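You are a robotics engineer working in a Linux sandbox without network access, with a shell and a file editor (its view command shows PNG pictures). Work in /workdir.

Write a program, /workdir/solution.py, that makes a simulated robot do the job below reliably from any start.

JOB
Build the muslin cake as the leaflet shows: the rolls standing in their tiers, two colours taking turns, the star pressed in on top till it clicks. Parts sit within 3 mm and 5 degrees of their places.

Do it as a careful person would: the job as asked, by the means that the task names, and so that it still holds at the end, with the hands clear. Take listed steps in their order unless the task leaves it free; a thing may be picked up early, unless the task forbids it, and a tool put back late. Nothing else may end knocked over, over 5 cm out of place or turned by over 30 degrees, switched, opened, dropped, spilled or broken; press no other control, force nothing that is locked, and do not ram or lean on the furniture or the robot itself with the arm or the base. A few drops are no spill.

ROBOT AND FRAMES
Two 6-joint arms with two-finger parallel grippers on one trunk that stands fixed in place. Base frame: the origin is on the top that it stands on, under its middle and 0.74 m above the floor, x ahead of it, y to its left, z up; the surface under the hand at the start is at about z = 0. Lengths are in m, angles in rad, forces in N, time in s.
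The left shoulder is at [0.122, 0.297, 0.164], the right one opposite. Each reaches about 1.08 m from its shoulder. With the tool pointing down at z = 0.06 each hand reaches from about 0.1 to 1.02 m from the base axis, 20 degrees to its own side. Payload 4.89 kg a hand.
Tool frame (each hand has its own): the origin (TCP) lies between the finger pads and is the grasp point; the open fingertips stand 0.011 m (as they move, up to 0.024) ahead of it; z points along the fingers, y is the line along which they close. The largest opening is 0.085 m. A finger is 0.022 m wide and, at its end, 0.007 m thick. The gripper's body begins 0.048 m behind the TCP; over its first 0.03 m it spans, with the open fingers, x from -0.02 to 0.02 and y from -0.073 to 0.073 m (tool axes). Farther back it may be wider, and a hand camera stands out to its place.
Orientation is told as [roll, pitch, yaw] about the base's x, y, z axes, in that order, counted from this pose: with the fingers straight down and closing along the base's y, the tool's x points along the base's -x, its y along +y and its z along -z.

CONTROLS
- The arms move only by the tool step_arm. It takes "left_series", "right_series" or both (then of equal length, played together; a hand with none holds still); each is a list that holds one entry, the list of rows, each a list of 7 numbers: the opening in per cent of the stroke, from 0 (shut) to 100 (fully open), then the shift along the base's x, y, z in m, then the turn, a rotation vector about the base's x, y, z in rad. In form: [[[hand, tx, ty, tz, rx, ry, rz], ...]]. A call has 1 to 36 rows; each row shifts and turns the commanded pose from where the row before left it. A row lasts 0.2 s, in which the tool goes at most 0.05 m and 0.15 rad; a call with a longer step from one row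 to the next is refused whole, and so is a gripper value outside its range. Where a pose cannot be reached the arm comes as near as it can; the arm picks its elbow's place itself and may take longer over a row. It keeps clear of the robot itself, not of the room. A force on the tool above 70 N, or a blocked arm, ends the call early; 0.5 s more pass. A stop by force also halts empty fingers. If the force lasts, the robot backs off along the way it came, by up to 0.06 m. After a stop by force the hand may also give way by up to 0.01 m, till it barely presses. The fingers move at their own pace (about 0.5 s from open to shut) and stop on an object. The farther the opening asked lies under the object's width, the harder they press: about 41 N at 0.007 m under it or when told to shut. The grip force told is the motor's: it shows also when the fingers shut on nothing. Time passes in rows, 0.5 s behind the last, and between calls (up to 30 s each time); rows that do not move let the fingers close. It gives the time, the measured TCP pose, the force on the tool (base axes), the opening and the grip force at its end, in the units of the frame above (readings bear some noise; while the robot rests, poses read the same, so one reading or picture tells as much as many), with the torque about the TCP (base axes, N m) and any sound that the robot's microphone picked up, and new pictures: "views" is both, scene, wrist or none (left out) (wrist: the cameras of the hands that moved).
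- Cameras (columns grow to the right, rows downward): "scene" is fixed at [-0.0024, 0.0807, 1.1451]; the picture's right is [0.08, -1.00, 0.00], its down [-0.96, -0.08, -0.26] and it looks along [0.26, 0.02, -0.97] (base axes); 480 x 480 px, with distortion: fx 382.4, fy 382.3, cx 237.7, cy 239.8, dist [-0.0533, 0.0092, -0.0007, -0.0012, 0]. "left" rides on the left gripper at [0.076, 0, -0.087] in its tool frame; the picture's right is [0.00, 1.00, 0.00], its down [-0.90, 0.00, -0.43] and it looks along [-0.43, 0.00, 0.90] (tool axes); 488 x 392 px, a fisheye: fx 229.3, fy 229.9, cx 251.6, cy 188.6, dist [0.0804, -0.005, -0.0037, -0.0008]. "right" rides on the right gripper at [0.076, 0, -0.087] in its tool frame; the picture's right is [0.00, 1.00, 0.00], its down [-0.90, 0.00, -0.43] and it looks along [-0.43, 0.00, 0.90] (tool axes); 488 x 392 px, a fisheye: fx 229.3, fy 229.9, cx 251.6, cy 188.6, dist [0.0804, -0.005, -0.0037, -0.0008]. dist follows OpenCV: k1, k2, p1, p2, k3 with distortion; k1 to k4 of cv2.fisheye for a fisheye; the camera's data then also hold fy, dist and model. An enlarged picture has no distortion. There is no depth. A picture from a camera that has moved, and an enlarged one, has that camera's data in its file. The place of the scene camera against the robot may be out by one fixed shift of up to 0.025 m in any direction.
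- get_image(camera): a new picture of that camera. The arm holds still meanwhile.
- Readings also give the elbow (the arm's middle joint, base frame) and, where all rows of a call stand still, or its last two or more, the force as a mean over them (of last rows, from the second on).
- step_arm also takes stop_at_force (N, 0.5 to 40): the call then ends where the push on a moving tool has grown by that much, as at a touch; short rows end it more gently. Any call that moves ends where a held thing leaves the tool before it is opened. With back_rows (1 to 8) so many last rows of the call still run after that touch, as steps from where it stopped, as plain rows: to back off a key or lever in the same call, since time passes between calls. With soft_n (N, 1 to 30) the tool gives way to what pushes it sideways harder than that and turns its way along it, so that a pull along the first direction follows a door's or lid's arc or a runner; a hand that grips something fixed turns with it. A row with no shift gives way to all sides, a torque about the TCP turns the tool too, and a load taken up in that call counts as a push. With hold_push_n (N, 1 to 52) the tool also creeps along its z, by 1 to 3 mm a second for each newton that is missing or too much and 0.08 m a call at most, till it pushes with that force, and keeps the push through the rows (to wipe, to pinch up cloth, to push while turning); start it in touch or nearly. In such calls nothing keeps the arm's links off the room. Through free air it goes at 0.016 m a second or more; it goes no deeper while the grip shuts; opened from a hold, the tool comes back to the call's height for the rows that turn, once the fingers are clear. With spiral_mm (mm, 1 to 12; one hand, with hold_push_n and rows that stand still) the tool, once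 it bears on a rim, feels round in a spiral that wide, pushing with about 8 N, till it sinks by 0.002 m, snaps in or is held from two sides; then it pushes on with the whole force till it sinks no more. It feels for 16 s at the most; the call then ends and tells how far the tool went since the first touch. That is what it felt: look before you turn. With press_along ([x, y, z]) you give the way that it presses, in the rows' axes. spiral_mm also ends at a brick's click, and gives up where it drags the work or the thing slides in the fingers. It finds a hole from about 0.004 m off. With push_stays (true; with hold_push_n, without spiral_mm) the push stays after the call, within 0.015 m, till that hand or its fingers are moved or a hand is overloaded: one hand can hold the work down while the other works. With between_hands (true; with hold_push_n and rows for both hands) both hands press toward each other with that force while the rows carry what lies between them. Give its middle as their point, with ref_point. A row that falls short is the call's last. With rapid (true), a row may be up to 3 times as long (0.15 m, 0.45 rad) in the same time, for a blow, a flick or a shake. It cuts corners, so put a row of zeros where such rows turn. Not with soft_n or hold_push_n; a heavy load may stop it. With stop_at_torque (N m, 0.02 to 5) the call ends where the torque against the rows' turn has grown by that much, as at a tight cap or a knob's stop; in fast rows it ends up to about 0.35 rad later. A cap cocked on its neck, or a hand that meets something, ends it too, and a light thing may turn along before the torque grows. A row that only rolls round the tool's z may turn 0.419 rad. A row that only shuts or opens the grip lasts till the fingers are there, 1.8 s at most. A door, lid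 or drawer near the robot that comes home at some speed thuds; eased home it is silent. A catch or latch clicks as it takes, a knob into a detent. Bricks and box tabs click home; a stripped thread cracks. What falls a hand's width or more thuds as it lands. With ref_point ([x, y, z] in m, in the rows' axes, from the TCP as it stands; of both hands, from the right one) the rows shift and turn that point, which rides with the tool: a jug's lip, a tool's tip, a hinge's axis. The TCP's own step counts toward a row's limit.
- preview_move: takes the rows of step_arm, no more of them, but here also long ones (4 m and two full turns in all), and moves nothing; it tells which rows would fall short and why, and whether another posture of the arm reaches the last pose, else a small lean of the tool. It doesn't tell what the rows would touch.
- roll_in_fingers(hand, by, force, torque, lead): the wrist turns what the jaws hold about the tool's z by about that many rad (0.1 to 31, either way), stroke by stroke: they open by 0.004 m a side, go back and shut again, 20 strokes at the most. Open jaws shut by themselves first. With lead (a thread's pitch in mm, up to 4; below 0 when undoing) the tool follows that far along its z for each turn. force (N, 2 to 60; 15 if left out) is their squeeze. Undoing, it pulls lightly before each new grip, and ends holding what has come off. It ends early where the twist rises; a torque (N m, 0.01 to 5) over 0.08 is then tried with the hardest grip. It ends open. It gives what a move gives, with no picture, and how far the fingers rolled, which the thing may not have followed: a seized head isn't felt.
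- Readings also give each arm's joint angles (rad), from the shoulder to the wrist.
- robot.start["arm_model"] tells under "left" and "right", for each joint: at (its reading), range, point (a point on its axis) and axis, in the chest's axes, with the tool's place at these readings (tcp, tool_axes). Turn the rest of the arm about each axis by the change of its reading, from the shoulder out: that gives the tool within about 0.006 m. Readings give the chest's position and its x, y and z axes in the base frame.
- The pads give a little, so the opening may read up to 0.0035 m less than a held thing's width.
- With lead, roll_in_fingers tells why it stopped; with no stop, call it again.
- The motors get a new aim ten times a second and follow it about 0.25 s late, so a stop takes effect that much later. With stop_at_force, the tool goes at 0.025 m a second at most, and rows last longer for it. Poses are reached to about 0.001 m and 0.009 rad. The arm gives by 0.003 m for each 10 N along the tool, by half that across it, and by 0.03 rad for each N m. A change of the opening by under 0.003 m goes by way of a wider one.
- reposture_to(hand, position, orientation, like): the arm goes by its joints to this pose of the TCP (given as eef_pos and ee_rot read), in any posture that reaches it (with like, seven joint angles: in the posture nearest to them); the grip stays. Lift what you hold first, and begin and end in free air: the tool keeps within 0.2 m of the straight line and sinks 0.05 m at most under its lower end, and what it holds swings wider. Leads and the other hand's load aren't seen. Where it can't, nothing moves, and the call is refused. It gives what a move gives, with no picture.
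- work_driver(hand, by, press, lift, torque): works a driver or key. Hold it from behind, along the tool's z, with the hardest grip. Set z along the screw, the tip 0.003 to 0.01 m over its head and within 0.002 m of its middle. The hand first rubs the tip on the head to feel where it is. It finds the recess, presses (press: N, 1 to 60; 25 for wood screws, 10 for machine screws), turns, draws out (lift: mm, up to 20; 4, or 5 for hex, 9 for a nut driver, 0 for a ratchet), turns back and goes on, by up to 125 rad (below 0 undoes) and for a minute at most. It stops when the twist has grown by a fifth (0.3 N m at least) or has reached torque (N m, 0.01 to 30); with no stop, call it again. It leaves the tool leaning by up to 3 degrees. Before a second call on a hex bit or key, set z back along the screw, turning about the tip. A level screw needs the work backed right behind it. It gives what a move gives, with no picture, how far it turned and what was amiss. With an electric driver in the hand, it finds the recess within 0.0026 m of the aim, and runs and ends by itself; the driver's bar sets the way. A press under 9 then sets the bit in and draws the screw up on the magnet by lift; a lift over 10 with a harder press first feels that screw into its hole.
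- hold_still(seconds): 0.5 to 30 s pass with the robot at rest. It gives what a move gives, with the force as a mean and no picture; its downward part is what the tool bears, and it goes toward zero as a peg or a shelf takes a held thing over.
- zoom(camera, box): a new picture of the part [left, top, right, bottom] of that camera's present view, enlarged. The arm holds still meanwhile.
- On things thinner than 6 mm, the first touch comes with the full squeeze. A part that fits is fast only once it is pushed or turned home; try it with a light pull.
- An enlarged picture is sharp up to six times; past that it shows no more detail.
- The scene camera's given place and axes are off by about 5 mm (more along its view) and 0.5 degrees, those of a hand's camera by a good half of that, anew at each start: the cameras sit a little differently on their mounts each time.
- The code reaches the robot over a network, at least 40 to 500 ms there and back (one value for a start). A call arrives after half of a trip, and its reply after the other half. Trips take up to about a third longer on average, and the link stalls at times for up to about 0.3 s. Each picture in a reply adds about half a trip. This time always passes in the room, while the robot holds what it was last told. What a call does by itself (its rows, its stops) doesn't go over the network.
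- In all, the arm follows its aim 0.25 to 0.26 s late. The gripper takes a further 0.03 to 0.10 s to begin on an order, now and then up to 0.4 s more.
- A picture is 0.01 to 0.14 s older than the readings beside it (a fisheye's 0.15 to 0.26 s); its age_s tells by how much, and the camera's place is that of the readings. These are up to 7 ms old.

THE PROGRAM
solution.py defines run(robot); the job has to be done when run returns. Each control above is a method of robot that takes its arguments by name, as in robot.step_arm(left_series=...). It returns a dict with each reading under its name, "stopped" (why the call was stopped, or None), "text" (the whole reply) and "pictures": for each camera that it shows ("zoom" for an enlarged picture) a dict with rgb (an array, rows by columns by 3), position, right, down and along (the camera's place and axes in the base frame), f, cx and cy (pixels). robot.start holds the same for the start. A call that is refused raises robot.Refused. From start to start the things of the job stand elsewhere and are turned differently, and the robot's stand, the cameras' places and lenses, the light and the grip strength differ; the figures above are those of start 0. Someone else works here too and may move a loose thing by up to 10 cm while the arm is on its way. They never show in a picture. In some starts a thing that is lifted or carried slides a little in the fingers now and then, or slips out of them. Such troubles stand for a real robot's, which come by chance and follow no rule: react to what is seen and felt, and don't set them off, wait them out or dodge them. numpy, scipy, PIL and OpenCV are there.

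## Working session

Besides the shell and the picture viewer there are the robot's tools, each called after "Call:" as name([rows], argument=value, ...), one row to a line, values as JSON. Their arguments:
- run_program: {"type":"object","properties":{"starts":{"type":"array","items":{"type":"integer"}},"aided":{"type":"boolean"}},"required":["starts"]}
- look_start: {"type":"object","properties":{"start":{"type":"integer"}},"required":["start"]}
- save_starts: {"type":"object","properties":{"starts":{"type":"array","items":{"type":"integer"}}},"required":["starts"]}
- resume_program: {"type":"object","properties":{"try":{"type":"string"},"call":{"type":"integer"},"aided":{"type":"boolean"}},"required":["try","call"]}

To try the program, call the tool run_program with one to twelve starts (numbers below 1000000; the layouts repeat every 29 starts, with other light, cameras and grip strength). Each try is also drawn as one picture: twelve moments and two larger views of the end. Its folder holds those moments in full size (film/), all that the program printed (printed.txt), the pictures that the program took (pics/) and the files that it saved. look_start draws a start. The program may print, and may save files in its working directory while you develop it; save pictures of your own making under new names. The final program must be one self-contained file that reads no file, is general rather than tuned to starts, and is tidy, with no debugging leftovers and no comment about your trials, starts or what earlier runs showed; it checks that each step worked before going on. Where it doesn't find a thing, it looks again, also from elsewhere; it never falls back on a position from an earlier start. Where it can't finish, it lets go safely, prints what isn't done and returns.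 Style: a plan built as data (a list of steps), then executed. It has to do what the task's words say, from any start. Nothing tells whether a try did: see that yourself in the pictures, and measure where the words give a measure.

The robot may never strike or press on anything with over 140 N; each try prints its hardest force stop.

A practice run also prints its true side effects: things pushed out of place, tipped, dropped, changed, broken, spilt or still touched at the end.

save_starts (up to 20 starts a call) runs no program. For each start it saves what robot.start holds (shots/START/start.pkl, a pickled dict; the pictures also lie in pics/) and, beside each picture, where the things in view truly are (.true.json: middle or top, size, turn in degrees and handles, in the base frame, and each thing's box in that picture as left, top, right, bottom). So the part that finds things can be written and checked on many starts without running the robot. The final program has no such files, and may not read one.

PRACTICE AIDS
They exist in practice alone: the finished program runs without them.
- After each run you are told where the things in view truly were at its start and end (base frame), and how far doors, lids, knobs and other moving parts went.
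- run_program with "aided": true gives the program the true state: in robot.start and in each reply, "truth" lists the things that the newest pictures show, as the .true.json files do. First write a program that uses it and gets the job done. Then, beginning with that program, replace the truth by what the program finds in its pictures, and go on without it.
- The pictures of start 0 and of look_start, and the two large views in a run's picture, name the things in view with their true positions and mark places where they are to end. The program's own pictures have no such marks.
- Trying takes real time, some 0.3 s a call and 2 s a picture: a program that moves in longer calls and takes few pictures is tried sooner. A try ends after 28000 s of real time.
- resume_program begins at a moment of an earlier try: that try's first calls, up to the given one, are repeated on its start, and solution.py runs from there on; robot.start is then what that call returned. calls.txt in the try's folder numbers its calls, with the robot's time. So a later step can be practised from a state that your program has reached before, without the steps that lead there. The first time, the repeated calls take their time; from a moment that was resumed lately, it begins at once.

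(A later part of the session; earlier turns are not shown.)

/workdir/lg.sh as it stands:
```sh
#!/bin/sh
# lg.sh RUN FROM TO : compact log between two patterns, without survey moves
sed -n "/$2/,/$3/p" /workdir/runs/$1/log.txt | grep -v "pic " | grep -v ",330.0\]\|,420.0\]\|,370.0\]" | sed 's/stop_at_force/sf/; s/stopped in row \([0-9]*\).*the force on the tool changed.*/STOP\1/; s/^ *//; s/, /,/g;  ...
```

Call:
run_program(starts=[2,12,4])

```text
start 2: the program ran to its end; ended at 62 s after 34 calls; force stops 0; side effects: none; picture: runs/013_start2/film.png
truly, at the start (base frame, m): cake board middle [0.32, -0.03, 0.059], turned -90.0 degrees; rolled muslin middle [0.293, 0.356, 0.038], turned -51.0 degrees; rolled muslin middle [0.076, 0.154, 0.038], turned -71.0 degrees; rolled muslin middle [0.34, 0.26, 0.038], turned -80.0 degrees; rolled muslin middle [0.221, 0.118, 0.038], turned -35.0 degrees; rolled muslin middle [0.256, 0.247, 0.038], turned -116.0 degrees; rolled muslin middle [0.479, -0.029, 0.038], turned 157.0 degrees; wide cake tier middle [0.443, 0.202, 0.04], turned -88.0 degrees; rolled face cloth middle [0.169, -0.048, 0.029], turned 15.0 degrees; rolled face cloth middle [0.25, -0.268, 0.029], turned 155.0 degrees; rolled face cloth middle [0.115, -0.183, 0.029], turned -43.0 degrees; rolled face cloth middle [0.31, -0.189, 0.029], turned -23.0 degrees; rolled face cloth middle [0.431, -0.242, 0.029], turned -57.0 degrees; rolled face cloth middle [0.379, -0.161, 0.029], turned -86.0 degrees; narrow cake tier middle [0.531, -0.354, 0.025], turned 4.0 degrees; rolled sock middle [0.313, -0.349, 0.022], turned 12.0 degrees
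truly, at the end (base frame, m): cake board middle [0.32, -0.03, 0.059], turned -90.0 degrees; rolled muslin middle [0.293, 0.356, 0.038], turned -51.0 degrees; rolled muslin middle [0.076, 0.154, 0.038], turned -71.0 degrees; rolled muslin middle [0.34, 0.26, 0.038], turned -80.0 degrees; rolled muslin middle [0.286, 0.157, 0.038], turned -27.0 degrees; rolled muslin middle [0.256, 0.247, 0.038], turned -116.0 degrees; rolled muslin middle [0.479, -0.029, 0.038], turned 157.0 degrees; wide cake tier middle [0.443, 0.202, 0.04], turned -88.0 degrees; rolled face cloth middle [0.169, -0.048, 0.029], turned 15.0 degrees; rolled face cloth middle [0.25, -0.268, 0.029], turned 155.0 degrees; rolled face cloth middle [0.115, -0.183, 0.029], turned -43.0 degrees; rolled face cloth middle [0.31, -0.189, 0.029], turned -23.0 degrees; rolled face cloth middle [0.431, -0.242, 0.029], turned -57.0 degrees; rolled face cloth middle [0.379, -0.161, 0.029], turned -86.0 degrees; narrow cake tier middle [0.531, -0.354, 0.025], turned 4.0 degrees; rolled sock middle [0.313, -0.349, 0.022], turned 12.0 degrees
Traceback (most recent call last):
  File "solution.py", line 1805, in run
    try: _run(Counting(robot))
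         ~~~~^^^^^^^^^^^^^^^^^
  File "solution.py", line 1744, in run
    preset(B,DATA[n]); {2:exp_bias,12:exp_arm,4:exp_tier}[n](B)
                       ~~~~~~~~~~~~~~~~~~~~~~~~~~~~~~~~~~~~~^^^
  File "solution.py", line 1687, in exp_bias
    t.foot=f.foot; g=hand_on(t,yaw,0,0.004,sh.grip_depth)
           ^^^^^^
AttributeError: 'NoneType' object has no attribute 'foot'

start 12: the program ran to its end; ended at 107 s after 78 calls; force stops 0; side effects: none; picture: runs/013_start12/film.png
truly, at the start (base frame, m): cake board middle [0.422, -0.067, 0.059], turned 96.0 degrees; rolled muslin middle [0.293, 0.405, 0.038], turned 40.0 degrees; rolled muslin middle [0.088, 0.191, 0.038], turned 110.0 degrees; rolled muslin middle [0.253, 0.296, 0.038], turned 81.0 degrees; rolled muslin middle [0.358, 0.1, 0.038], turned -102.0 degrees; rolled muslin middle [0.173, -0.041, 0.038], turned 150.0 degrees; rolled muslin middle [0.396, 0.448, 0.038], turned 155.0 degrees; wide cake tier middle [0.588, 0.292, 0.04], turned -61.0 degrees; rolled face cloth middle [0.221, -0.358, 0.029], turned -98.0 degrees; rolled face cloth middle [0.383, -0.384, 0.029], turned 110.0 degrees; rolled face cloth middle [0.364, -0.445, 0.029], turned -86.0 degrees; rolled face cloth middle [0.409, -0.506, 0.029], turned 91.0 degrees; rolled face cloth middle [0.251, -0.093, 0.029], turned -46.0 degrees; rolled face cloth middle [0.355, -0.217, 0.029], turned 19.0 degrees; narrow cake tier middle [0.45, -0.262, 0.025], turned 15.0 degrees; rolled sock middle [0.315, -0.364, 0.022], turned -86.0 degrees
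truly, at the end (base frame, m): cake board middle [0.422, -0.067, 0.059], turned 96.0 degrees; rolled muslin middle [0.293, 0.405, 0.038], turned 40.0 degrees; rolled muslin middle [0.088, 0.191, 0.038], turned 110.0 degrees; rolled muslin middle [0.253, 0.296, 0.038], turned 81.0 degrees; rolled muslin middle [0.358, 0.1, 0.038], turned -102.0 degrees; rolled muslin middle [0.173, -0.041, 0.038], turned 150.0 degrees; rolled muslin middle [0.396, 0.448, 0.038], turned 155.0 degrees; wide cake tier middle [0.588, 0.292, 0.04], turned -61.0 degrees; rolled face cloth middle [0.221, -0.358, 0.029], turned -98.0 degrees; rolled face cloth middle [0.383, -0.384, 0.029], turned 110.0 degrees; rolled face cloth middle [0.364, -0.445, 0.029], turned -86.0 degrees; rolled face cloth middle [0.409, -0.506, 0.029], turned 91.0 degrees; rolled face cloth middle [0.251, -0.093, 0.029], turned -46.0 degrees; rolled face cloth middle [0.355, -0.217, 0.029], turned 19.0 degrees; narrow cake tier middle [0.45, -0.262, 0.025], turned 15.0 degrees; rolled sock middle [0.315, -0.364, 0.022], turned -86.0 degrees

start 4: the program ran to its end; ended at 197 s after 122 calls; force stops 0; side effects: none; picture: runs/013_start4/film.png
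truly, at the start (base frame, m): cake board middle [0.284, -0.05, 0.059], turned -88.0 degrees; rolled muslin middle [0.089, 0.095, 0.038], turned -152.0 degrees; rolled muslin middle [0.305, 0.229, 0.038], turned 171.0 degrees; rolled muslin middle [0.52, 0.311, 0.038], turned 127.0 degrees; rolled muslin middle [0.031, 0.177, 0.038], turned 41.0 degrees; rolled muslin middle [0.236, 0.402, 0.038], turned -87.0 degrees; rolled muslin middle [0.283, 0.141, 0.038], turned 3.0 degrees; wide cake tier middle [0.42, 0.158, 0.04], turned -91.0 degrees; rolled face cloth middle [0.41, -0.358, 0.029], turned 26.0 degrees; rolled face cloth middle [0.038, -0.227, 0.029], turned 173.0 degrees; rolled face cloth middle [0.114, -0.116, 0.029], turned -43.0 degrees; rolled face cloth middle [0.48, -0.434, 0.029], turned 19.0 degrees; rolled face cloth middle [0.2, -0.26, 0.029], turned -72.0 degrees; rolled face cloth middle [0.328, -0.475, 0.029], turned 85.0 degrees; narrow cake tier middle [0.415, -0.239, 0.025], turned 1.0 degrees; rolled sock middle [0.318, -0.26, 0.022], turned 22.0 degrees
truly, at the end (base frame, m): cake board middle [0.284, -0.05, 0.059], turned -88.0 degrees; rolled muslin middle [0.089, 0.095, 0.038], turned -152.0 degrees; rolled muslin middle [0.305, 0.229, 0.038], turned 171.0 degrees; rolled muslin middle [0.52, 0.311, 0.038], turned 127.0 degrees; rolled muslin middle [0.031, 0.177, 0.038], turned 41.0 degrees; rolled muslin middle [0.236, 0.402, 0.038], turned -87.0 degrees; rolled muslin middle [0.283, 0.141, 0.038], turned 3.0 degrees; wide cake tier middle [0.284, -0.051, 0.141], turned -92.0 degrees; rolled face cloth middle [0.41, -0.358, 0.029], turned 26.0 degrees; rolled face cloth middle [0.038, -0.227, 0.029], turned 173.0 degrees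; rolled face cloth middle [0.114, -0.116, 0.029], turned -43.0 degrees; rolled face cloth middle [0.48, -0.434, 0.029], turned 19.0 degrees; rolled face cloth middle [0.2, -0.26, 0.029], turned -72.0 degrees; rolled face cloth middle [0.328, -0.475, 0.029], turned 85.0 degrees; narrow cake tier middle [0.284, -0.052, 0.189], turned 1.0 degrees; rolled sock middle [0.318, -0.26, 0.022], turned 22.0 degrees
```

```bash
cd /workdir && ./lg.sh 013_start2 ROLL Traceback 150; grep -v "pic " runs/013_start12/log.txt | sed 's/stop_at_force/sf/; s/^ *mv //; s/, /,/g; s/F \[.*//' | cut -c1-100 | tail -n +3; ./lg.sh 013_start4 choose XXX 230 | grep -v '^$'
```

```text
ROLL <white muslin [220.7,118.8,0.0] s1.00>
mv 28 r 22 P([248.2,189.6,158.0],1.20,0.00) err [-1.8,2.1,-0.6] [-1,3,-4] F [-0.2,0.2,0.2] w 58.0   
fit_roll <white muslin [220.7,118.8,0.0] s1.00> -> <white muslin [220.3,119.0,0.0] s0.87> 0.2s
mv 31 r 7 P([222.1,122.5,209.2],1.20,0.00) err [-1.8,-0.3,-0.4] [3,1,-3] F [-0.4,0.1,-0.4] w 58.0   
fit_roll <white muslin [220.7,118.8,0.0] s1.00> -> <white muslin [220.3,118.3,0.0] s0.88> 0.1s
mv 33 r 6 P([222.1,122.5,129.2],1.20,0.00) err [-1.2,-0.9,0.0] [1,2,-3] F [0.8,0.1,-0.3] w 58.0   
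fit_roll <white muslin [220.7,118.8,0.0] s1.00> -> None 0.3s
Traceback (most recent call last):
STILL
5 l 1 P([395.0,-23.0,200.0],-0.58,0.00) err [-1.1,0.8,-0.7] [-3,2,1] 
6 l 1 P([395.0,-23.0,200.0],-0.58,0.00) err [-1.1,0.8,-0.8] [-3,2,1] 
7 l 3 P([395.0,-23.0,200.0],-0.58,0.00) err [-1.1,0.8,-0.8] [-3,2,1] 
8 l 6 P([395.0,-23.0,200.0],-0.58,0.00) err [-1.1,0.8,-0.8] [-3,2,1] 
STEPS [1,0,0]
9 l 1 P([395.5,-23.0,200.0],-0.58,0.00) err [-0.2,1.3,-0.8] [-3,2,1] 
10 l 1 P([396.0,-23.0,200.0],-0.58,0.00) err [-0.7,1.3,-0.8] [-3,2,1] 
11 l 1 P([396.5,-23.0,200.0],-0.58,0.00) err [0.4,0.8,0.2] [-3,2,1] 
12 l 1 P([397.0,-23.0,200.0],-0.58,0.00) err [-0.1,0.8,0.2] [-3,2,1] 
13 l 1 P([397.5,-23.0,200.0],-0.58,0.00) err [0.5,0.0,0.0] [-3,2,1] 
14 l 1 P([397.0,-23.0,200.0],-0.58,0.00) err [1.0,0.0,0.1] [-3,2,1] 
15 l 1 P([396.5,-23.0,200.0],-0.58,0.00) err [0.6,-0.3,0.2] [-3,2,1] 
16 l 1 P([396.0,-23.0,200.0],-0.58,0.00) err [1.1,-0.3,0.2] [-3,2,1] 
17 l 1 P([395.5,-23.0,200.0],-0.58,0.00) err [0.8,-0.6,-0.7] [-3,2,1] 
18 l 1 P([395.0,-23.0,200.0],-0.58,0.00) err [1.3,-0.6,-0.6] [-3,2,1] 
19 l 1 P([394.5,-23.0,200.0],-0.58,0.00) err [0.3,0.0,-0.7] [-3,2,1] 
STEPS [0,1,0]
20 l 1 P([394.5,-22.5,200.0],-0.58,0.00) err [0.3,-0.5,-0.8] [-3,2,1] 
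21 l 1 P([394.5,-22.0,200.0],-0.58,0.00) err [0.0,0.0,-0.9] [-3,2,1] 
22 l 1 P([394.5,-21.5,200.0],-0.58,0.00) err [0.1,-0.7,0.2] [-3,2,1] 
23 l 1 P([394.5,-21.0,200.0],-0.58,0.00) err [-0.4,-0.1,0.0] [-3,2,1] 
24 l 1 P([394.5,-20.5,200.0],-0.58,0.00) err [0.4,0.6,0.1] [-3,2,1] 
25 l 1 P([394.5,-21.0,200.0],-0.58,0.00) err [0.8,-0.0,-0.1] [-3,2,1] 
26 l 1 P([394.5,-21.5,200.0],-0.58,0.00) err [0.2,-0.4,0.2] [-3,2,1] 
27 l 1 P([394.5,-22.0,200.0],-0.58,0.00) err [0.3,0.3,0.3] [-3,2,1] 
28 l 1 P([394.5,-22.5,200.0],-0.58,0.00) err [0.7,-0.1,0.2] [-3,2,1] 
29 l 1 P([394.5,-23.0,200.0],-0.58,0.00) err [0.7,0.3,0.1] [-3,2,1] 
30 l 1 P([394.5,-23.5,200.0],-0.58,0.00) err [-0.2,0.5,0.1] [-3,2,1] 
DOWN
31 l 5 P([394.5,-23.5,185.0],-0.58,0.00) err [-0.2,0.3,0.8] [-3,2,1] 
32 l 5 P([394.5,-23.5,170.0],-0.58,0.00) err [0.1,0.3,0.7] [-3,2,1] 
33 l 5 P([394.5,-23.5,155.0],-0.58,0.00) err [-0.9,-0.9,0.2] [-3,2,1] 
UP
34 l 8 P([394.5,-23.5,170.0],-0.58,0.00) err [-0.4,-0.2,-0.6] [-3,2,1] 
35 l 8 P([394.5,-23.5,185.0],-0.58,0.00) err [-0.3,-0.6,0.4] [-3,2,1] 
36 l 8 P([394.5,-23.5,200.0],-0.58,0.00) err [0.9,0.0,-0.5] [-3,2,1] 
WIGGLE
37 l 8 P([394.5,-23.5,200.0],-0.58,0.00) err [-0.2,-0.9,0.0] [-3,2,1] 
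38 l 8 P([394.5,-23.5,200.0],-0.58,0.00) err [-0.2,-0.7,0.0] [-3,2,1] 
39 l 8 P([394.5,-23.5,200.0],-0.58,0.00) err [-0.2,-0.3,0.0] [-3,2,1] 
40 l 8 P([394.5,-23.5,200.0],-0.58,0.00) err [0.7,0.6,0.0] [-3,2,1] 
42 l 17 P([316.0,160.0,200.0],-2.62,0.00) err [-0.3,0.0,-0.4] [-3,-2,0] 
STILL
43 l 1 P([316.0,160.0,200.0],-2.62,0.00) err [-0.2,-0.1,-0.4] [-3,-2,2] 
44 l 1 P([316.0,160.0,200.0],-2.62,0.00) err [-0.2,-0.1,-0.4] [-3,-2,2] 
45 l 3 P([316.0,160.0,200.0],-2.62,0.00) err [-0.2,-0.1,-0.4] [-3,-2,2] 
46 l 6 P([316.0,160.0,200.0],-2.62,0.00) err [-0.2,-0.1,-0.4] [-3,-2,2] 
STEPS [1,0,0]
47 l 1 P([316.5,160.0,200.0],-2.62,0.00) err [0.4,-0.1,-0.4] [-3,-2,2] 
48 l 1 P([317.0,160.0,200.0],-2.62,0.00) err [0.8,0.4,-0.5] [-3,-2,2] 
49 l 1 P([317.5,160.0,200.0],-2.62,0.00) err [0.2,0.3,0.6] [-3,-2,2] 
50 l 1 P([318.0,160.0,200.0],-2.62,0.00) err [0.0,-0.6,-0.4] [-3,-2,2] 
51 l 1 P([318.5,160.0,200.0],-2.62,0.00) err [0.5,-0.2,-0.4] [-3,-2,2] 
52 l 1 P([318.0,160.0,200.0],-2.62,0.00) err [1.0,-0.2,-0.5] [-3,-2,2] 
53 l 1 P([317.5,160.0,200.0],-2.62,0.00) err [0.3,0.3,-0.5] [-3,-2,2] 
54 l 1 P([317.0,160.0,200.0],-2.62,0.00) err [-0.3,-0.1,-0.3] [-3,-2,2] 
55 l 1 P([316.5,160.0,200.0],-2.62,0.00) err [0.3,-0.1,-0.3] [-3,-2,2] 
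56 l 1 P([316.0,160.0,200.0],-2.62,0.00) err [-0.7,0.6,-0.5] [-3,-2,2] 
57 l 1 P([315.5,160.0,200.0],-2.62,0.00) err [-0.1,0.6,-0.5] [-3,-2,2] 
STEPS [0,1,0]
58 l 1 P([315.5,160.5,200.0],-2.62,0.00) err [0.1,0.1,0.4] [-3,-2,2] 
59 l 1 P([315.5,161.0,200.0],-2.62,0.00) err [1.1,-0.1,0.2] [-3,-2,2] 
60 l 1 P([315.5,161.5,200.0],-2.62,0.00) err [0.4,0.3,0.2] [-3,-2,2] 
61 l 1 P([315.5,162.0,200.0],-2.62,0.00) err [0.5,-0.2,0.2] [-3,-2,2] 
62 l 1 P([315.5,162.5,200.0],-2.62,0.00) err [0.2,0.6,0.2] [-3,-2,2] 
63 l 1 P([315.5,162.0,200.0],-2.62,0.00) err [0.6,-0.2,0.5] [-3,-2,2] 
64 l 1 P([315.5,161.5,200.0],-2.62,0.00) err [0.6,0.4,0.5] [-3,-2,2] 
65 l 1 P([315.5,161.0,200.0],-2.62,0.00) err [0.6,0.8,0.5] [-3,-2,2] 
66 l 1 P([315.5,160.5,200.0],-2.62,0.00) err [0.7,0.3,0.1] [-3,-2,2] 
67 l 1 P([315.5,160.0,200.0],-2.62,0.00) err [0.3,-0.3,0.1] [-3,-2,2] 
68 l 1 P([315.5,159.5,200.0],-2.62,0.00) err [0.3,0.2,0.1] [-3,-2,2] 
DOWN
69 l 5 P([315.5,159.5,185.0],-2.62,0.00) err [0.2,0.1,-0.6] [-3,-2,2] 
70 l 5 P([315.5,159.5,170.0],-2.62,0.00) err [1.1,0.2,-1.2] [-3,-2,2] 
71 l 5 P([315.5,159.5,155.0],-2.62,0.00) err [0.2,-0.7,0.1] [-3,-2,2] 
UP
72 l 8 P([315.5,159.5,170.0],-2.62,0.00) err [-0.4,0.1,0.1] [-3,-2,2] 
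73 l 8 P([315.5,159.5,185.0],-2.62,0.00) err [0.5,-0.3,0.2] [-3,-2,2] 
74 l 8 P([315.5,159.5,200.0],-2.62,0.00) err [0.6,-0.2,0.4] [-3,-2,2] 
WIGGLE
75 l 8 P([315.5,159.5,200.0],-2.62,0.00) err [0.8,-0.7,0.4] [-3,-2,2] 
76 l 8 P([315.5,159.5,200.0],-2.62,0.00) err [0.4,-0.3,0.2] [-3,-2,2] 
77 l 8 P([315.5,159.5,200.0],-2.62,0.00) err [-0.1,-1.1,0.6] [-3,-2,2] 
78 l 8 P([315.5,159.5,200.0],-2.62,0.00) err [0.1,-0.8,-0.6] [-3,-2,2] 
end cpu 1 wall 64
choose -> (<wide tier [420.0,160.0,0.0] s1.00>,M(12.0,left,park[181.6,-843.5,420.0],P([420.0,160.0,61.9],1.57,0.00),(1.57,0.0))) 0.6s
mv 7 l 30 P([420.0,160.0,134.7],1.57,0.00) err [-0.3,0.5,-0.3] [1,-2,2] F [0.1,0.3,0.0] w 48.5   
fit_tray <wide tier [420.0,160.0,0.0] s1.00> -> <wide tier [417.5,155.5,0.0] s0.98> 0.4s
mv 9 l 3 P([417.5,155.5,108.7],1.57,0.00) err [-0.1,0.8,0.0] [1,-2,2] F [1.1,0.1,0.4] w 48.5   
mv 10 l 1 P([417.5,154.8,108.7],1.57,0.00) err [0.2,0.4,-0.2] [1,-2,2] F [0.2,0.3,0.9] w 48.5   
mv 11 l 11 P([417.5,154.8,61.9],1.57,0.00) err [0.7,0.2,-0.3] [1,-2,2] F [-0.1,0.1,-0.4] w 48.5 sf   
mv 12 l 1 P([417.5,154.8,61.9],1.57,0.00) err [0.7,0.2,0.2] [1,-2,2] F [0.7,0.5,-0.6] w 34.5   
mv 13 l 3 P([417.5,154.8,73.9],1.57,0.00) err [0.5,0.2,-0.2] [1,-2,2] F [0.0,-0.4,-1.0] w 34.5   
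mv 14 l 6 P([417.5,154.8,146.7],1.57,0.00) err [0.3,0.4,-0.1] [1,-2,2] F [0.1,1.2,-0.6] w 34.5   
mv 16 l 11 P([285.0,32.6,216.1],1.57,-0.00) err [-0.2,-0.1,-0.3] [-1,-2,2] F [-0.8,-0.2,-0.9] w 34.5   
fit_tray <board [285.0,-47.5,0.0] s1.00> -> <board [282.1,-52.2,0.0] s1.00> 0.2s
fit_tray <wide tier [284.9,32.9,153.7] ax[-0.1,0.1] s1.00> -> <wide tier [282.6,34.0,153.9] ax[0.1,-0.6] s0.89> 0.1s
OFFSET (0,0) {}
mv 19 l 7 P([284.4,-53.0,185.9],1.57,0.01) err [1.1,0.0,-0.6] [0,-2,1] F [-0.6,1.2,-1.5] w 34.5   
mv 20 l 1 P([283.3,-53.0,185.9],1.57,0.01) err [1.2,0.0,-0.5] [0,-2,1] F [0.7,-0.7,-0.3] w 34.5   
mv 21 l 5 P([283.3,-53.0,175.9],1.57,0.01) err [1.3,-0.1,-0.5] [0,-2,1] F [-1.0,0.0,-0.7] w 34.5 sf   
foot [0.3,-0.1,13.5]
mv 22 l 4 P([283.3,-53.0,169.9],1.57,0.01) err [1.3,-0.1,3.8] [0,-2,1] F [0.8,0.2,-0.5] w 34.5 sf STOP3
foot [0.3,-0.1,11.8]
mv 23 l 3 P([284.6,-53.1,185.9],1.57,0.01) err [-0.4,0.3,0.3] [0,-2,0] F [0.0,0.1,-0.1] w 34.5   
mv 25 l 9 P([282.1,26.9,215.9],1.57,0.01) err [-0.6,-0.0,0.1] [0,-2,1] F [-1.0,-0.2,-1.3] w 34.5   
fit_tray <board [282.1,-52.2,0.0] s1.00> -> <board [281.8,-52.6,0.0] s1.00> 0.1s
fit_tray <wide tier [279.3,27.7,154.1] ax[0.1,-0.0] s0.89> -> <wide tier [279.0,27.0,154.4] ax[0.1,0.1] s0.88> 0.1s
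OFFSET (0.0012,0) {'soft_n': 1.5}
mv 28 l 6 P([285.5,-52.7,185.6],1.57,0.01) err [-0.0,0.3,0.2] [-1,-2,1] F [0.2,0.8,-0.8] w 34.5   
mv 29 l 5 P([285.5,-52.7,175.6],1.57,0.01) err [-0.1,0.2,0.2] [-1,-2,1] F [-0.7,0.0,-1.2] w 34.5 sf soft_n   
foot [1.2,0.2,14.2]
mv 30 l 4 P([285.4,-52.5,169.6],1.57,0.01) err [-0.5,-0.5,-0.2] [3,0,1] F [-1.7,0.7,0.6] w 34.5 sf soft_n   
foot [0.6,-0.2,7.8]
mv 31 l 5 P([284.9,-53.0,159.6],1.57,0.01) err [0.5,0.3,3.2] [-2,2,0] F [-0.8,0.0,-0.6] w 34.5 sf soft_n STOP5
foot [0.9,0.0,1.3]
mv 32 l 4 P([285.4,-52.7,185.6],1.57,0.01) err [-0.2,0.3,-0.3] [0,2,0] F [-0.1,-0.6,1.2] w 34.5   
mv 34 l 9 P([281.8,26.6,215.6],1.57,0.01) err [-0.3,1.5,-0.1] [0,2,2] F [-0.3,-0.3,-0.7] w 34.5   
fit_tray <board [281.8,-52.6,0.0] s1.00> -> <board [281.9,-52.3,0.0] s1.00> 0.1s
fit_tray <wide tier [278.8,28.2,154.0] ax[0.3,0.0] s0.88> -> <wide tier [278.6,28.6,153.4] ax[0.3,-0.1] s0.87> 0.1s
OFFSET (0,-0.002) {'soft_n': 1.5}
mv 37 l 6 P([284.7,-54.6,186.1],1.57,0.01) err [-0.1,-0.2,-0.2] [-1,0,2] F [0.3,-0.7,-0.7] w 34.5   
mv 38 l 5 P([284.7,-54.6,176.1],1.57,0.01) err [0.1,0.4,1.1] [1,2,2] F [-0.9,1.5,-1.5] w 34.5 sf soft_n STOP5
foot [0.0,-1.5,15.1]
mv 39 l 1 P([284.8,-54.2,186.1],1.57,0.01) err [-0.1,-0.1,1.0] [-2,0,0] F [0.3,0.2,0.3] w 34.5   
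mv 41 l 9 P([281.9,26.8,216.1],1.57,0.01) err [-0.1,-0.5,-0.2] [1,2,2] F [-0.5,-0.2,-0.7] w 34.5   
fit_tray <board [281.9,-52.3,0.0] s1.00> -> <board [282.0,-52.6,0.0] s1.00> 0.1s
fit_tray <wide tier [278.9,26.7,153.8] ax[0.3,-0.1] s0.87> -> <wide tier [279.0,26.4,154.6] ax[0.2,0.0] s0.88> 0.1s
OFFSET (-0.0015,0.0015) {'soft_n': 1.0}
mv 44 l 6 P([283.2,-51.2,185.3],1.57,0.01) err [-0.1,0.1,0.3] [-3,0,2] F [0.2,0.1,-1.2] w 34.5   
mv 45 l 5 P([283.2,-51.2,175.3],1.57,0.01) err [0.2,0.2,0.5] [-3,0,2] F [0.6,-0.7,-1.1] w 34.5 sf soft_n   
foot [-1.3,1.6,14.5]
mv 46 l 4 P([283.4,-51.0,169.3],1.57,0.01) err [0.8,-0.6,4.3] [-4,-3,0] F [1.1,-0.9,-0.5] w 34.5 sf soft_n STOP4
foot [-0.3,0.7,12.3]
mv 47 l 3 P([284.2,-51.6,185.3],1.57,0.02) err [-0.2,0.0,-0.4] [0,-3,0] F [-0.2,-0.1,-0.2] w 34.5   
mv 49 l 9 P([282.0,26.6,215.3],1.57,0.01) err [0.1,0.4,0.2] [0,-2,1] F [0.3,0.4,0.7] w 34.5   
fit_tray <board [282.0,-52.6,0.0] s1.00> -> <board [281.9,-52.4,0.0] s1.00> 0.1s
fit_tray <wide tier [279.6,27.1,154.2] ax[-0.0,-0.0] s0.88> -> <wide tier [279.7,27.3,153.8] ax[0.0,-0.2] s0.88> 0.1s
OFFSET (0,0) {'soft_n': 1.5}
mv 52 l 6 P([284.4,-52.5,185.7],1.57,0.01) err [-0.2,-0.5,-0.1] [3,-2,1] F [0.1,-1.0,-0.5] w 34.5   
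mv 53 l 1 P([284.5,-52.2,185.7],1.57,0.01) err [-0.3,-0.6,-0.1] [3,-2,1] F [0.6,0.0,-0.3] w 34.5   
mv 54 l 5 P([284.5,-52.2,175.7],1.57,0.01) err [-0.2,-0.9,-0.2] [3,-2,1] F [0.1,-0.7,-1.0] w 34.5 sf soft_n   
foot [0.0,-0.4,13.8]
mv 55 l 4 P([284.3,-53.1,169.7],1.57,0.01) err [-0.4,0.5,-0.6] [0,-2,0] F [1.2,0.0,0.0] w 34.5 sf soft_n   
foot [-0.4,0.1,7.4]
mv 56 l 5 P([283.9,-52.6,159.7],1.57,0.01) err [0.6,0.1,3.2] [0,7,0] F [-0.9,-1.0,0.3] w 34.5 sf soft_n STOP5
foot [-0.3,0.2,1.2]
mv 57 l 1 P([284.5,-52.5,162.9],1.57,0.01) err [-0.1,0.0,0.0] [0,-3,1] F [-0.3,0.3,0.1] w 39.2   
mv 58 l 12 P([284.5,-52.1,209.9],1.57,0.01) err [-0.6,-0.7,-0.6] [0,-3,1] F [0.3,-0.2,-0.5] w 39.2 sf   
mv 59 l 3 P([284.5,-51.8,235.9],1.57,0.01) err [-0.6,-1.1,-0.5] [0,-3,1] F [-0.4,-0.7,-0.1] w 39.2   
fit_tray <wide tier [281.9,-52.4,100.0] s0.88> -> <wide tier [281.0,-52.0,100.0] s0.98> 0.1s
choose -> (<narrow tier [415.0,-237.5,0.0] s1.00>,M(12.0,left,park[181.6,-843.5,420.0],P([415.0,-237.5,50.0],1.57,0.00),(1.57,0.0))) 0.5s
mv 63 l 13 P([415.0,-237.5,104.2],1.57,0.00) err [-0.8,0.0,0.4] [2,0,1] F [0.8,-0.3,0.0] w 34.0   
fit_tray <narrow tier [415.0,-237.5,0.0] s1.00> -> <narrow tier [412.5,-241.1,0.0] s0.99> 0.1s
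mv 65 l 3 P([412.5,-241.1,78.2],1.57,0.00) err [-0.2,-0.8,0.1] [2,0,1] F [0.4,-1.0,-0.5] w 34.0   
mv 66 l 1 P([412.7,-240.4,78.2],1.57,0.00) err [-0.4,-0.3,0.3] [2,-2,1] F [0.4,0.0,-0.4] w 34.0   
mv 67 l 8 P([412.7,-240.4,50.0],1.57,0.00) err [-0.1,-0.4,0.1] [2,0,1] F [-0.4,-0.8,0.1] w 34.0 sf   
mv 68 l 1 P([412.7,-240.4,50.0],1.57,0.00) err [0.0,-0.5,0.6] [2,-2,1] F [-0.2,-0.5,0.7] w 20.0   
mv 69 l 3 P([412.7,-240.4,62.0],1.57,0.00) err [-0.1,-0.7,-0.5] [0,-2,1] F [-0.2,-0.2,-0.4] w 20.0   
mv 70 l 5 P([412.7,-240.4,116.2],1.57,0.00) err [-0.2,-0.1,-0.8] [2,-2,1] F [-0.2,-0.3,-0.3] w 20.0   
mv 72 l 18 P([281.9,27.8,267.1],1.57,-0.00) err [-0.6,-1.2,-0.7] [0,-2,1] F [-0.5,-0.6,-0.2] w 20.0   
fit_tray <wide tier [281.9,-52.4,100.0] s0.88> -> <wide tier [281.4,-52.6,100.0] s1.00> 0.1s
fit_tray <narrow tier [281.4,26.4,215.8] ax[-0.1,-0.0] s1.00> -> <narrow tier [278.6,28.8,215.2] ax[0.3,-1.2] s0.93> 0.1s
mv 75 l 6 P([284.1,-53.7,237.7],1.57,0.02) err [-0.0,-0.5,-0.5] [-1,-5,2] F [0.0,1.7,0.2] w 20.0   
mv 76 l 1 P([283.9,-53.2,237.7],1.57,0.02) err [0.1,-1.2,-0.5] [-1,-4,2] F [0.3,-0.8,-0.7] w 20.0   
mv 77 l 1 P([283.8,-52.5,237.7],1.57,0.02) err [0.4,-0.8,-0.9] [-1,-4,2] F [-0.2,-0.2,0.0] w 20.0   
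mv 78 l 1 P([283.6,-52.7,237.7],1.57,0.02) err [-0.5,-0.8,0.2] [-1,-5,2] F [-0.5,-0.3,0.4] w 20.0   
mv 79 l 1 P([284.3,-52.8,237.7],1.57,0.02) err [-0.8,-0.8,-0.7] [-1,-4,2] F [0.2,0.4,0.0] w 20.0   
mv 80 l 11 P([284.3,-52.8,212.2],1.57,0.02) err [0.1,-0.2,2.7] [1,-4,2] F [-0.5,0.2,0.7] w 20.0 sf soft_n STOP11
foot [0.5,0.7,0.7]
mv 81 l 1 P([284.4,-53.0,214.9],1.57,0.02) err [0.0,0.0,0.0] [0,-4,0] F [1.0,-0.3,0.2] w 24.8   
mv 82 l 7 P([284.4,-52.5,241.9],1.57,0.02) err [-0.5,0.3,-0.2] [0,-4,0] F [-0.1,0.1,-0.6] w 24.8 sf   
mv 83 l 3 P([284.4,-52.0,267.9],1.57,0.02) err [-0.5,-0.4,0.8] [0,-4,0] F [-0.4,0.3,-0.4] w 24.8   
fit_tray <narrow tier [281.4,-52.6,163.0] s0.93> -> <narrow tier [281.7,-53.0,163.0] s0.99> 0.1s
mv 87 l 17 P([148.6,127.4,181.7],0.00,-0.25) err [-0.3,-0.2,0.8] [0,-1,2] F [-0.6,0.5,0.3] w 24.8   
mv 91 l 25 P([167.2,127.4,181.7],-3.14,-0.25) err [-0.1,0.2,0.3] [-4,-2,-3] F [0.8,-0.5,-0.8] w 24.8   
fit_star <star [157.9,127.4,0.0] s1.00> -> <star [158.8,129.4,-6.0] s0.69> 0.8s
choose -> (<star [158.8,129.4,-6.0] s1.00>,M(11.0,left,park[181.6,-843.5,420.0],P([158.8,129.4,59.2],4.37,0.00),(-1.57,0.0))) 0.1s
mv 95 l 14 P([158.8,129.4,127.2],4.37,0.00) err [-0.6,-0.3,0.5] [1,3,3] F [-0.3,-0.1,0.2] w 23.8   
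fit_star <star [158.8,129.4,-6.0] s1.00> -> <star [159.5,125.3,-6.6] s0.92> 0.5s
mv 97 l 3 P([158.8,129.4,101.2],-1.91,0.00) err [-0.3,-0.3,0.7] [-1,3,3] F [0.8,1.1,-0.6] w 23.8   
mv 98 l 10 P([158.8,129.4,59.2],-1.91,0.00) err [-0.3,-0.2,-0.1] [-1,3,3] F [-0.2,-0.2,0.0] w 23.8 sf   
mv 99 l 1 P([158.8,129.4,59.2],-1.91,0.00) err [-0.3,-0.2,0.0] [-1,3,3] F [-0.9,0.3,0.9] w 10.0   
mv 100 l 3 P([158.8,129.4,71.2],-1.91,0.00) err [-0.6,0.1,-0.1] [-1,3,3] F [-0.1,0.1,0.1] w 10.0   
mv 101 l 6 P([158.8,129.4,139.2],-1.91,0.00) err [-0.1,0.1,-0.4] [-1,3,3] F [-1.0,0.6,0.3] w 10.0   
mv 103 l 15 P([281.4,-132.8,314.2],-1.57,-0.00) err [0.7,0.1,-0.3] [0,0,-1] F [-0.5,0.0,-1.1] w 10.0   
fit_tray <narrow tier [281.4,-52.6,163.0] s0.93> -> <narrow tier [286.7,-48.8,163.0] s0.96> 0.1s
mv 106 l 7 P([286.7,-49.1,284.2],-1.57,-0.00) err [0.1,0.1,-0.2] [0,0,-1] F [-0.2,-0.3,0.2] w 10.0   
mv 107 l 9 P([286.7,-49.1,263.2],-1.57,-0.00) err [-0.2,0.0,9.4] [0,0,-1] F [-0.1,0.5,0.9] w 10.0 sf soft_n STOP7
foot [-0.2,0.0,7.4]
mv 108 l 14 P([286.5,-49.1,260.6],-1.57,-0.00) err [0.3,-0.2,12.0] [0,0,0] F [-0.4,-0.7,-0.1] w 10.0 sf STOP6
foot [0.1,-0.2,7.4] clock: 168.7
left_eef_pos: [0.2868,-0.0493,0.2726]
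left_ee_rot: [0.0,-0.002,-1.572]
left_force: [-0.4,-0.7,-0.1]
left_torque: [-0.01,0.02,0.0]
left_widt 0.0],[0.0,1.0,0.0],[0.0,0.0,1.0]]
STOP6
mv 109 l 14 P([286.8,-49.3,260.6],-1.57,-0.00) err [0.6,-0.6,12.0] [-5,-4,-1] F [0.0,0.8,1.2] w 10.0 sf STOP9
foot [1.0,-1.1,7.4] clock: 171.2
left_eef_pos: [0.2874,-0.0499,0.2726]
left_ee_rot: [0.004,-0.007,-1.573]
left_force: [0.0,0.8,1.2]
left_torque: [-0.01,-0.04,0.0]
left_widt 0.0],[0.0,1.0,0.0],[0.0,0.0,1.0]]
STOP9
mv 110 l 14 P([287.4,-49.9,260.6],-1.57,-0.01) err [-0.2,0.5,12.0] [4,2,1] F [0.7,-0.2,3.1] w 10.0 sf STOP11
foot [0.4,-0.4,7.4] clock: 174.3
left_eef_pos: [0.2872,-0.0494,0.2726]
left_ee_rot: [-0.002,-0.003,-1.572]
left_force: [0.7,-0.2,3.1]
left_torque: [-0.05,-0.02,-0.03]
left_ .0],[0.0,1.0,0.0],[0.0,0.0,1.0]]
STOP11
mv 111 l 14 P([287.2,-49.4,260.6],-1.57,-0.00) err [0.2,-0.6,11.6] [-6,-5,-1] F [-0.7,2.8,28.0] w 10.0 sf   
foot [1.0,-1.3,7.0] clock: 177.9
left_eef_pos: [0.2874,-0.05,0.2722]
left_ee_rot: [0.005,-0.009,-1.573]
left_force: [-0.7,2.8,28.0]
left_torque: [0.03,-0.04,0.0]
left_width  -0.3555,0.5847]
left joints allow a turn about the tool's z of: [2.269,-3.665]
chest position: [-0.0001,0.0002,0.164]
chest axes: [[1.0,0.0,0.0003],[0.0,1.0,-0.0001],[-0.0003,0.0001,1.0]]
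mv 112 l 1 P([287.4,-50.0,272.2],-1.57,-0.01) err [-0.9,0.7,-12.2] [7,4,1] F [0.3,0.0,-0.5] w 14.7   
mv 113 l 13 P([286.5,-49.2,314.2],-1.57,-0.00) err [0.4,-0.0,-0.4] [0,4,0] F [-0.3,0.4,-0.6] w 14.7 sf   
mv 114 l 3 P([286.5,-49.1,340.2],-1.57,-0.00) err [-0.0,-0.1,-0.1] [0,4,0] F [-0.5,0.3,-0.1] w 14.7  {'heard': 'thud'} 
mv 117 l 15 P([248.9,-48.8,343.9],-0.00,-0.60) err [0.2,-0.7,0.8] [-3,-2,-7] F [0.2,-0.6,-0.6] w 14.7   
mv 121 l 25 P([324.4,-48.8,343.9],-3.14,-0.60) err [0.5,-0.9,0.2] [0,6,2] F [0.0,0.4,1.1] w 14.7   
end cpu 8 wall 176
```

```bash
cd /workdir && wc -l src/*.py && ls
```

```text
  203 src/10_body.py
   77 src/15_parts.py
  112 src/20_view.py
  130 src/30_scan.py
  191 src/40_fit.py
  159 src/50_arm.py
  156 src/60_room.py
  205 src/70_lookout.py
  395 src/80_builder.py
   34 src/90_plan.py
 1662 total
build.sh
dev.py
ed.py
explib.py
fake.py
known.py
lay.py
lg.sh
lib.py
meas.py
mkdev.sh
mkx.sh
mont.py
pics
runs
shots
solution.py
spi.py
src
start0
sv.py
t_a.py
t_cov.py
t_m.py
t_scan.py
t_w.py
vw.py
x1.py
```

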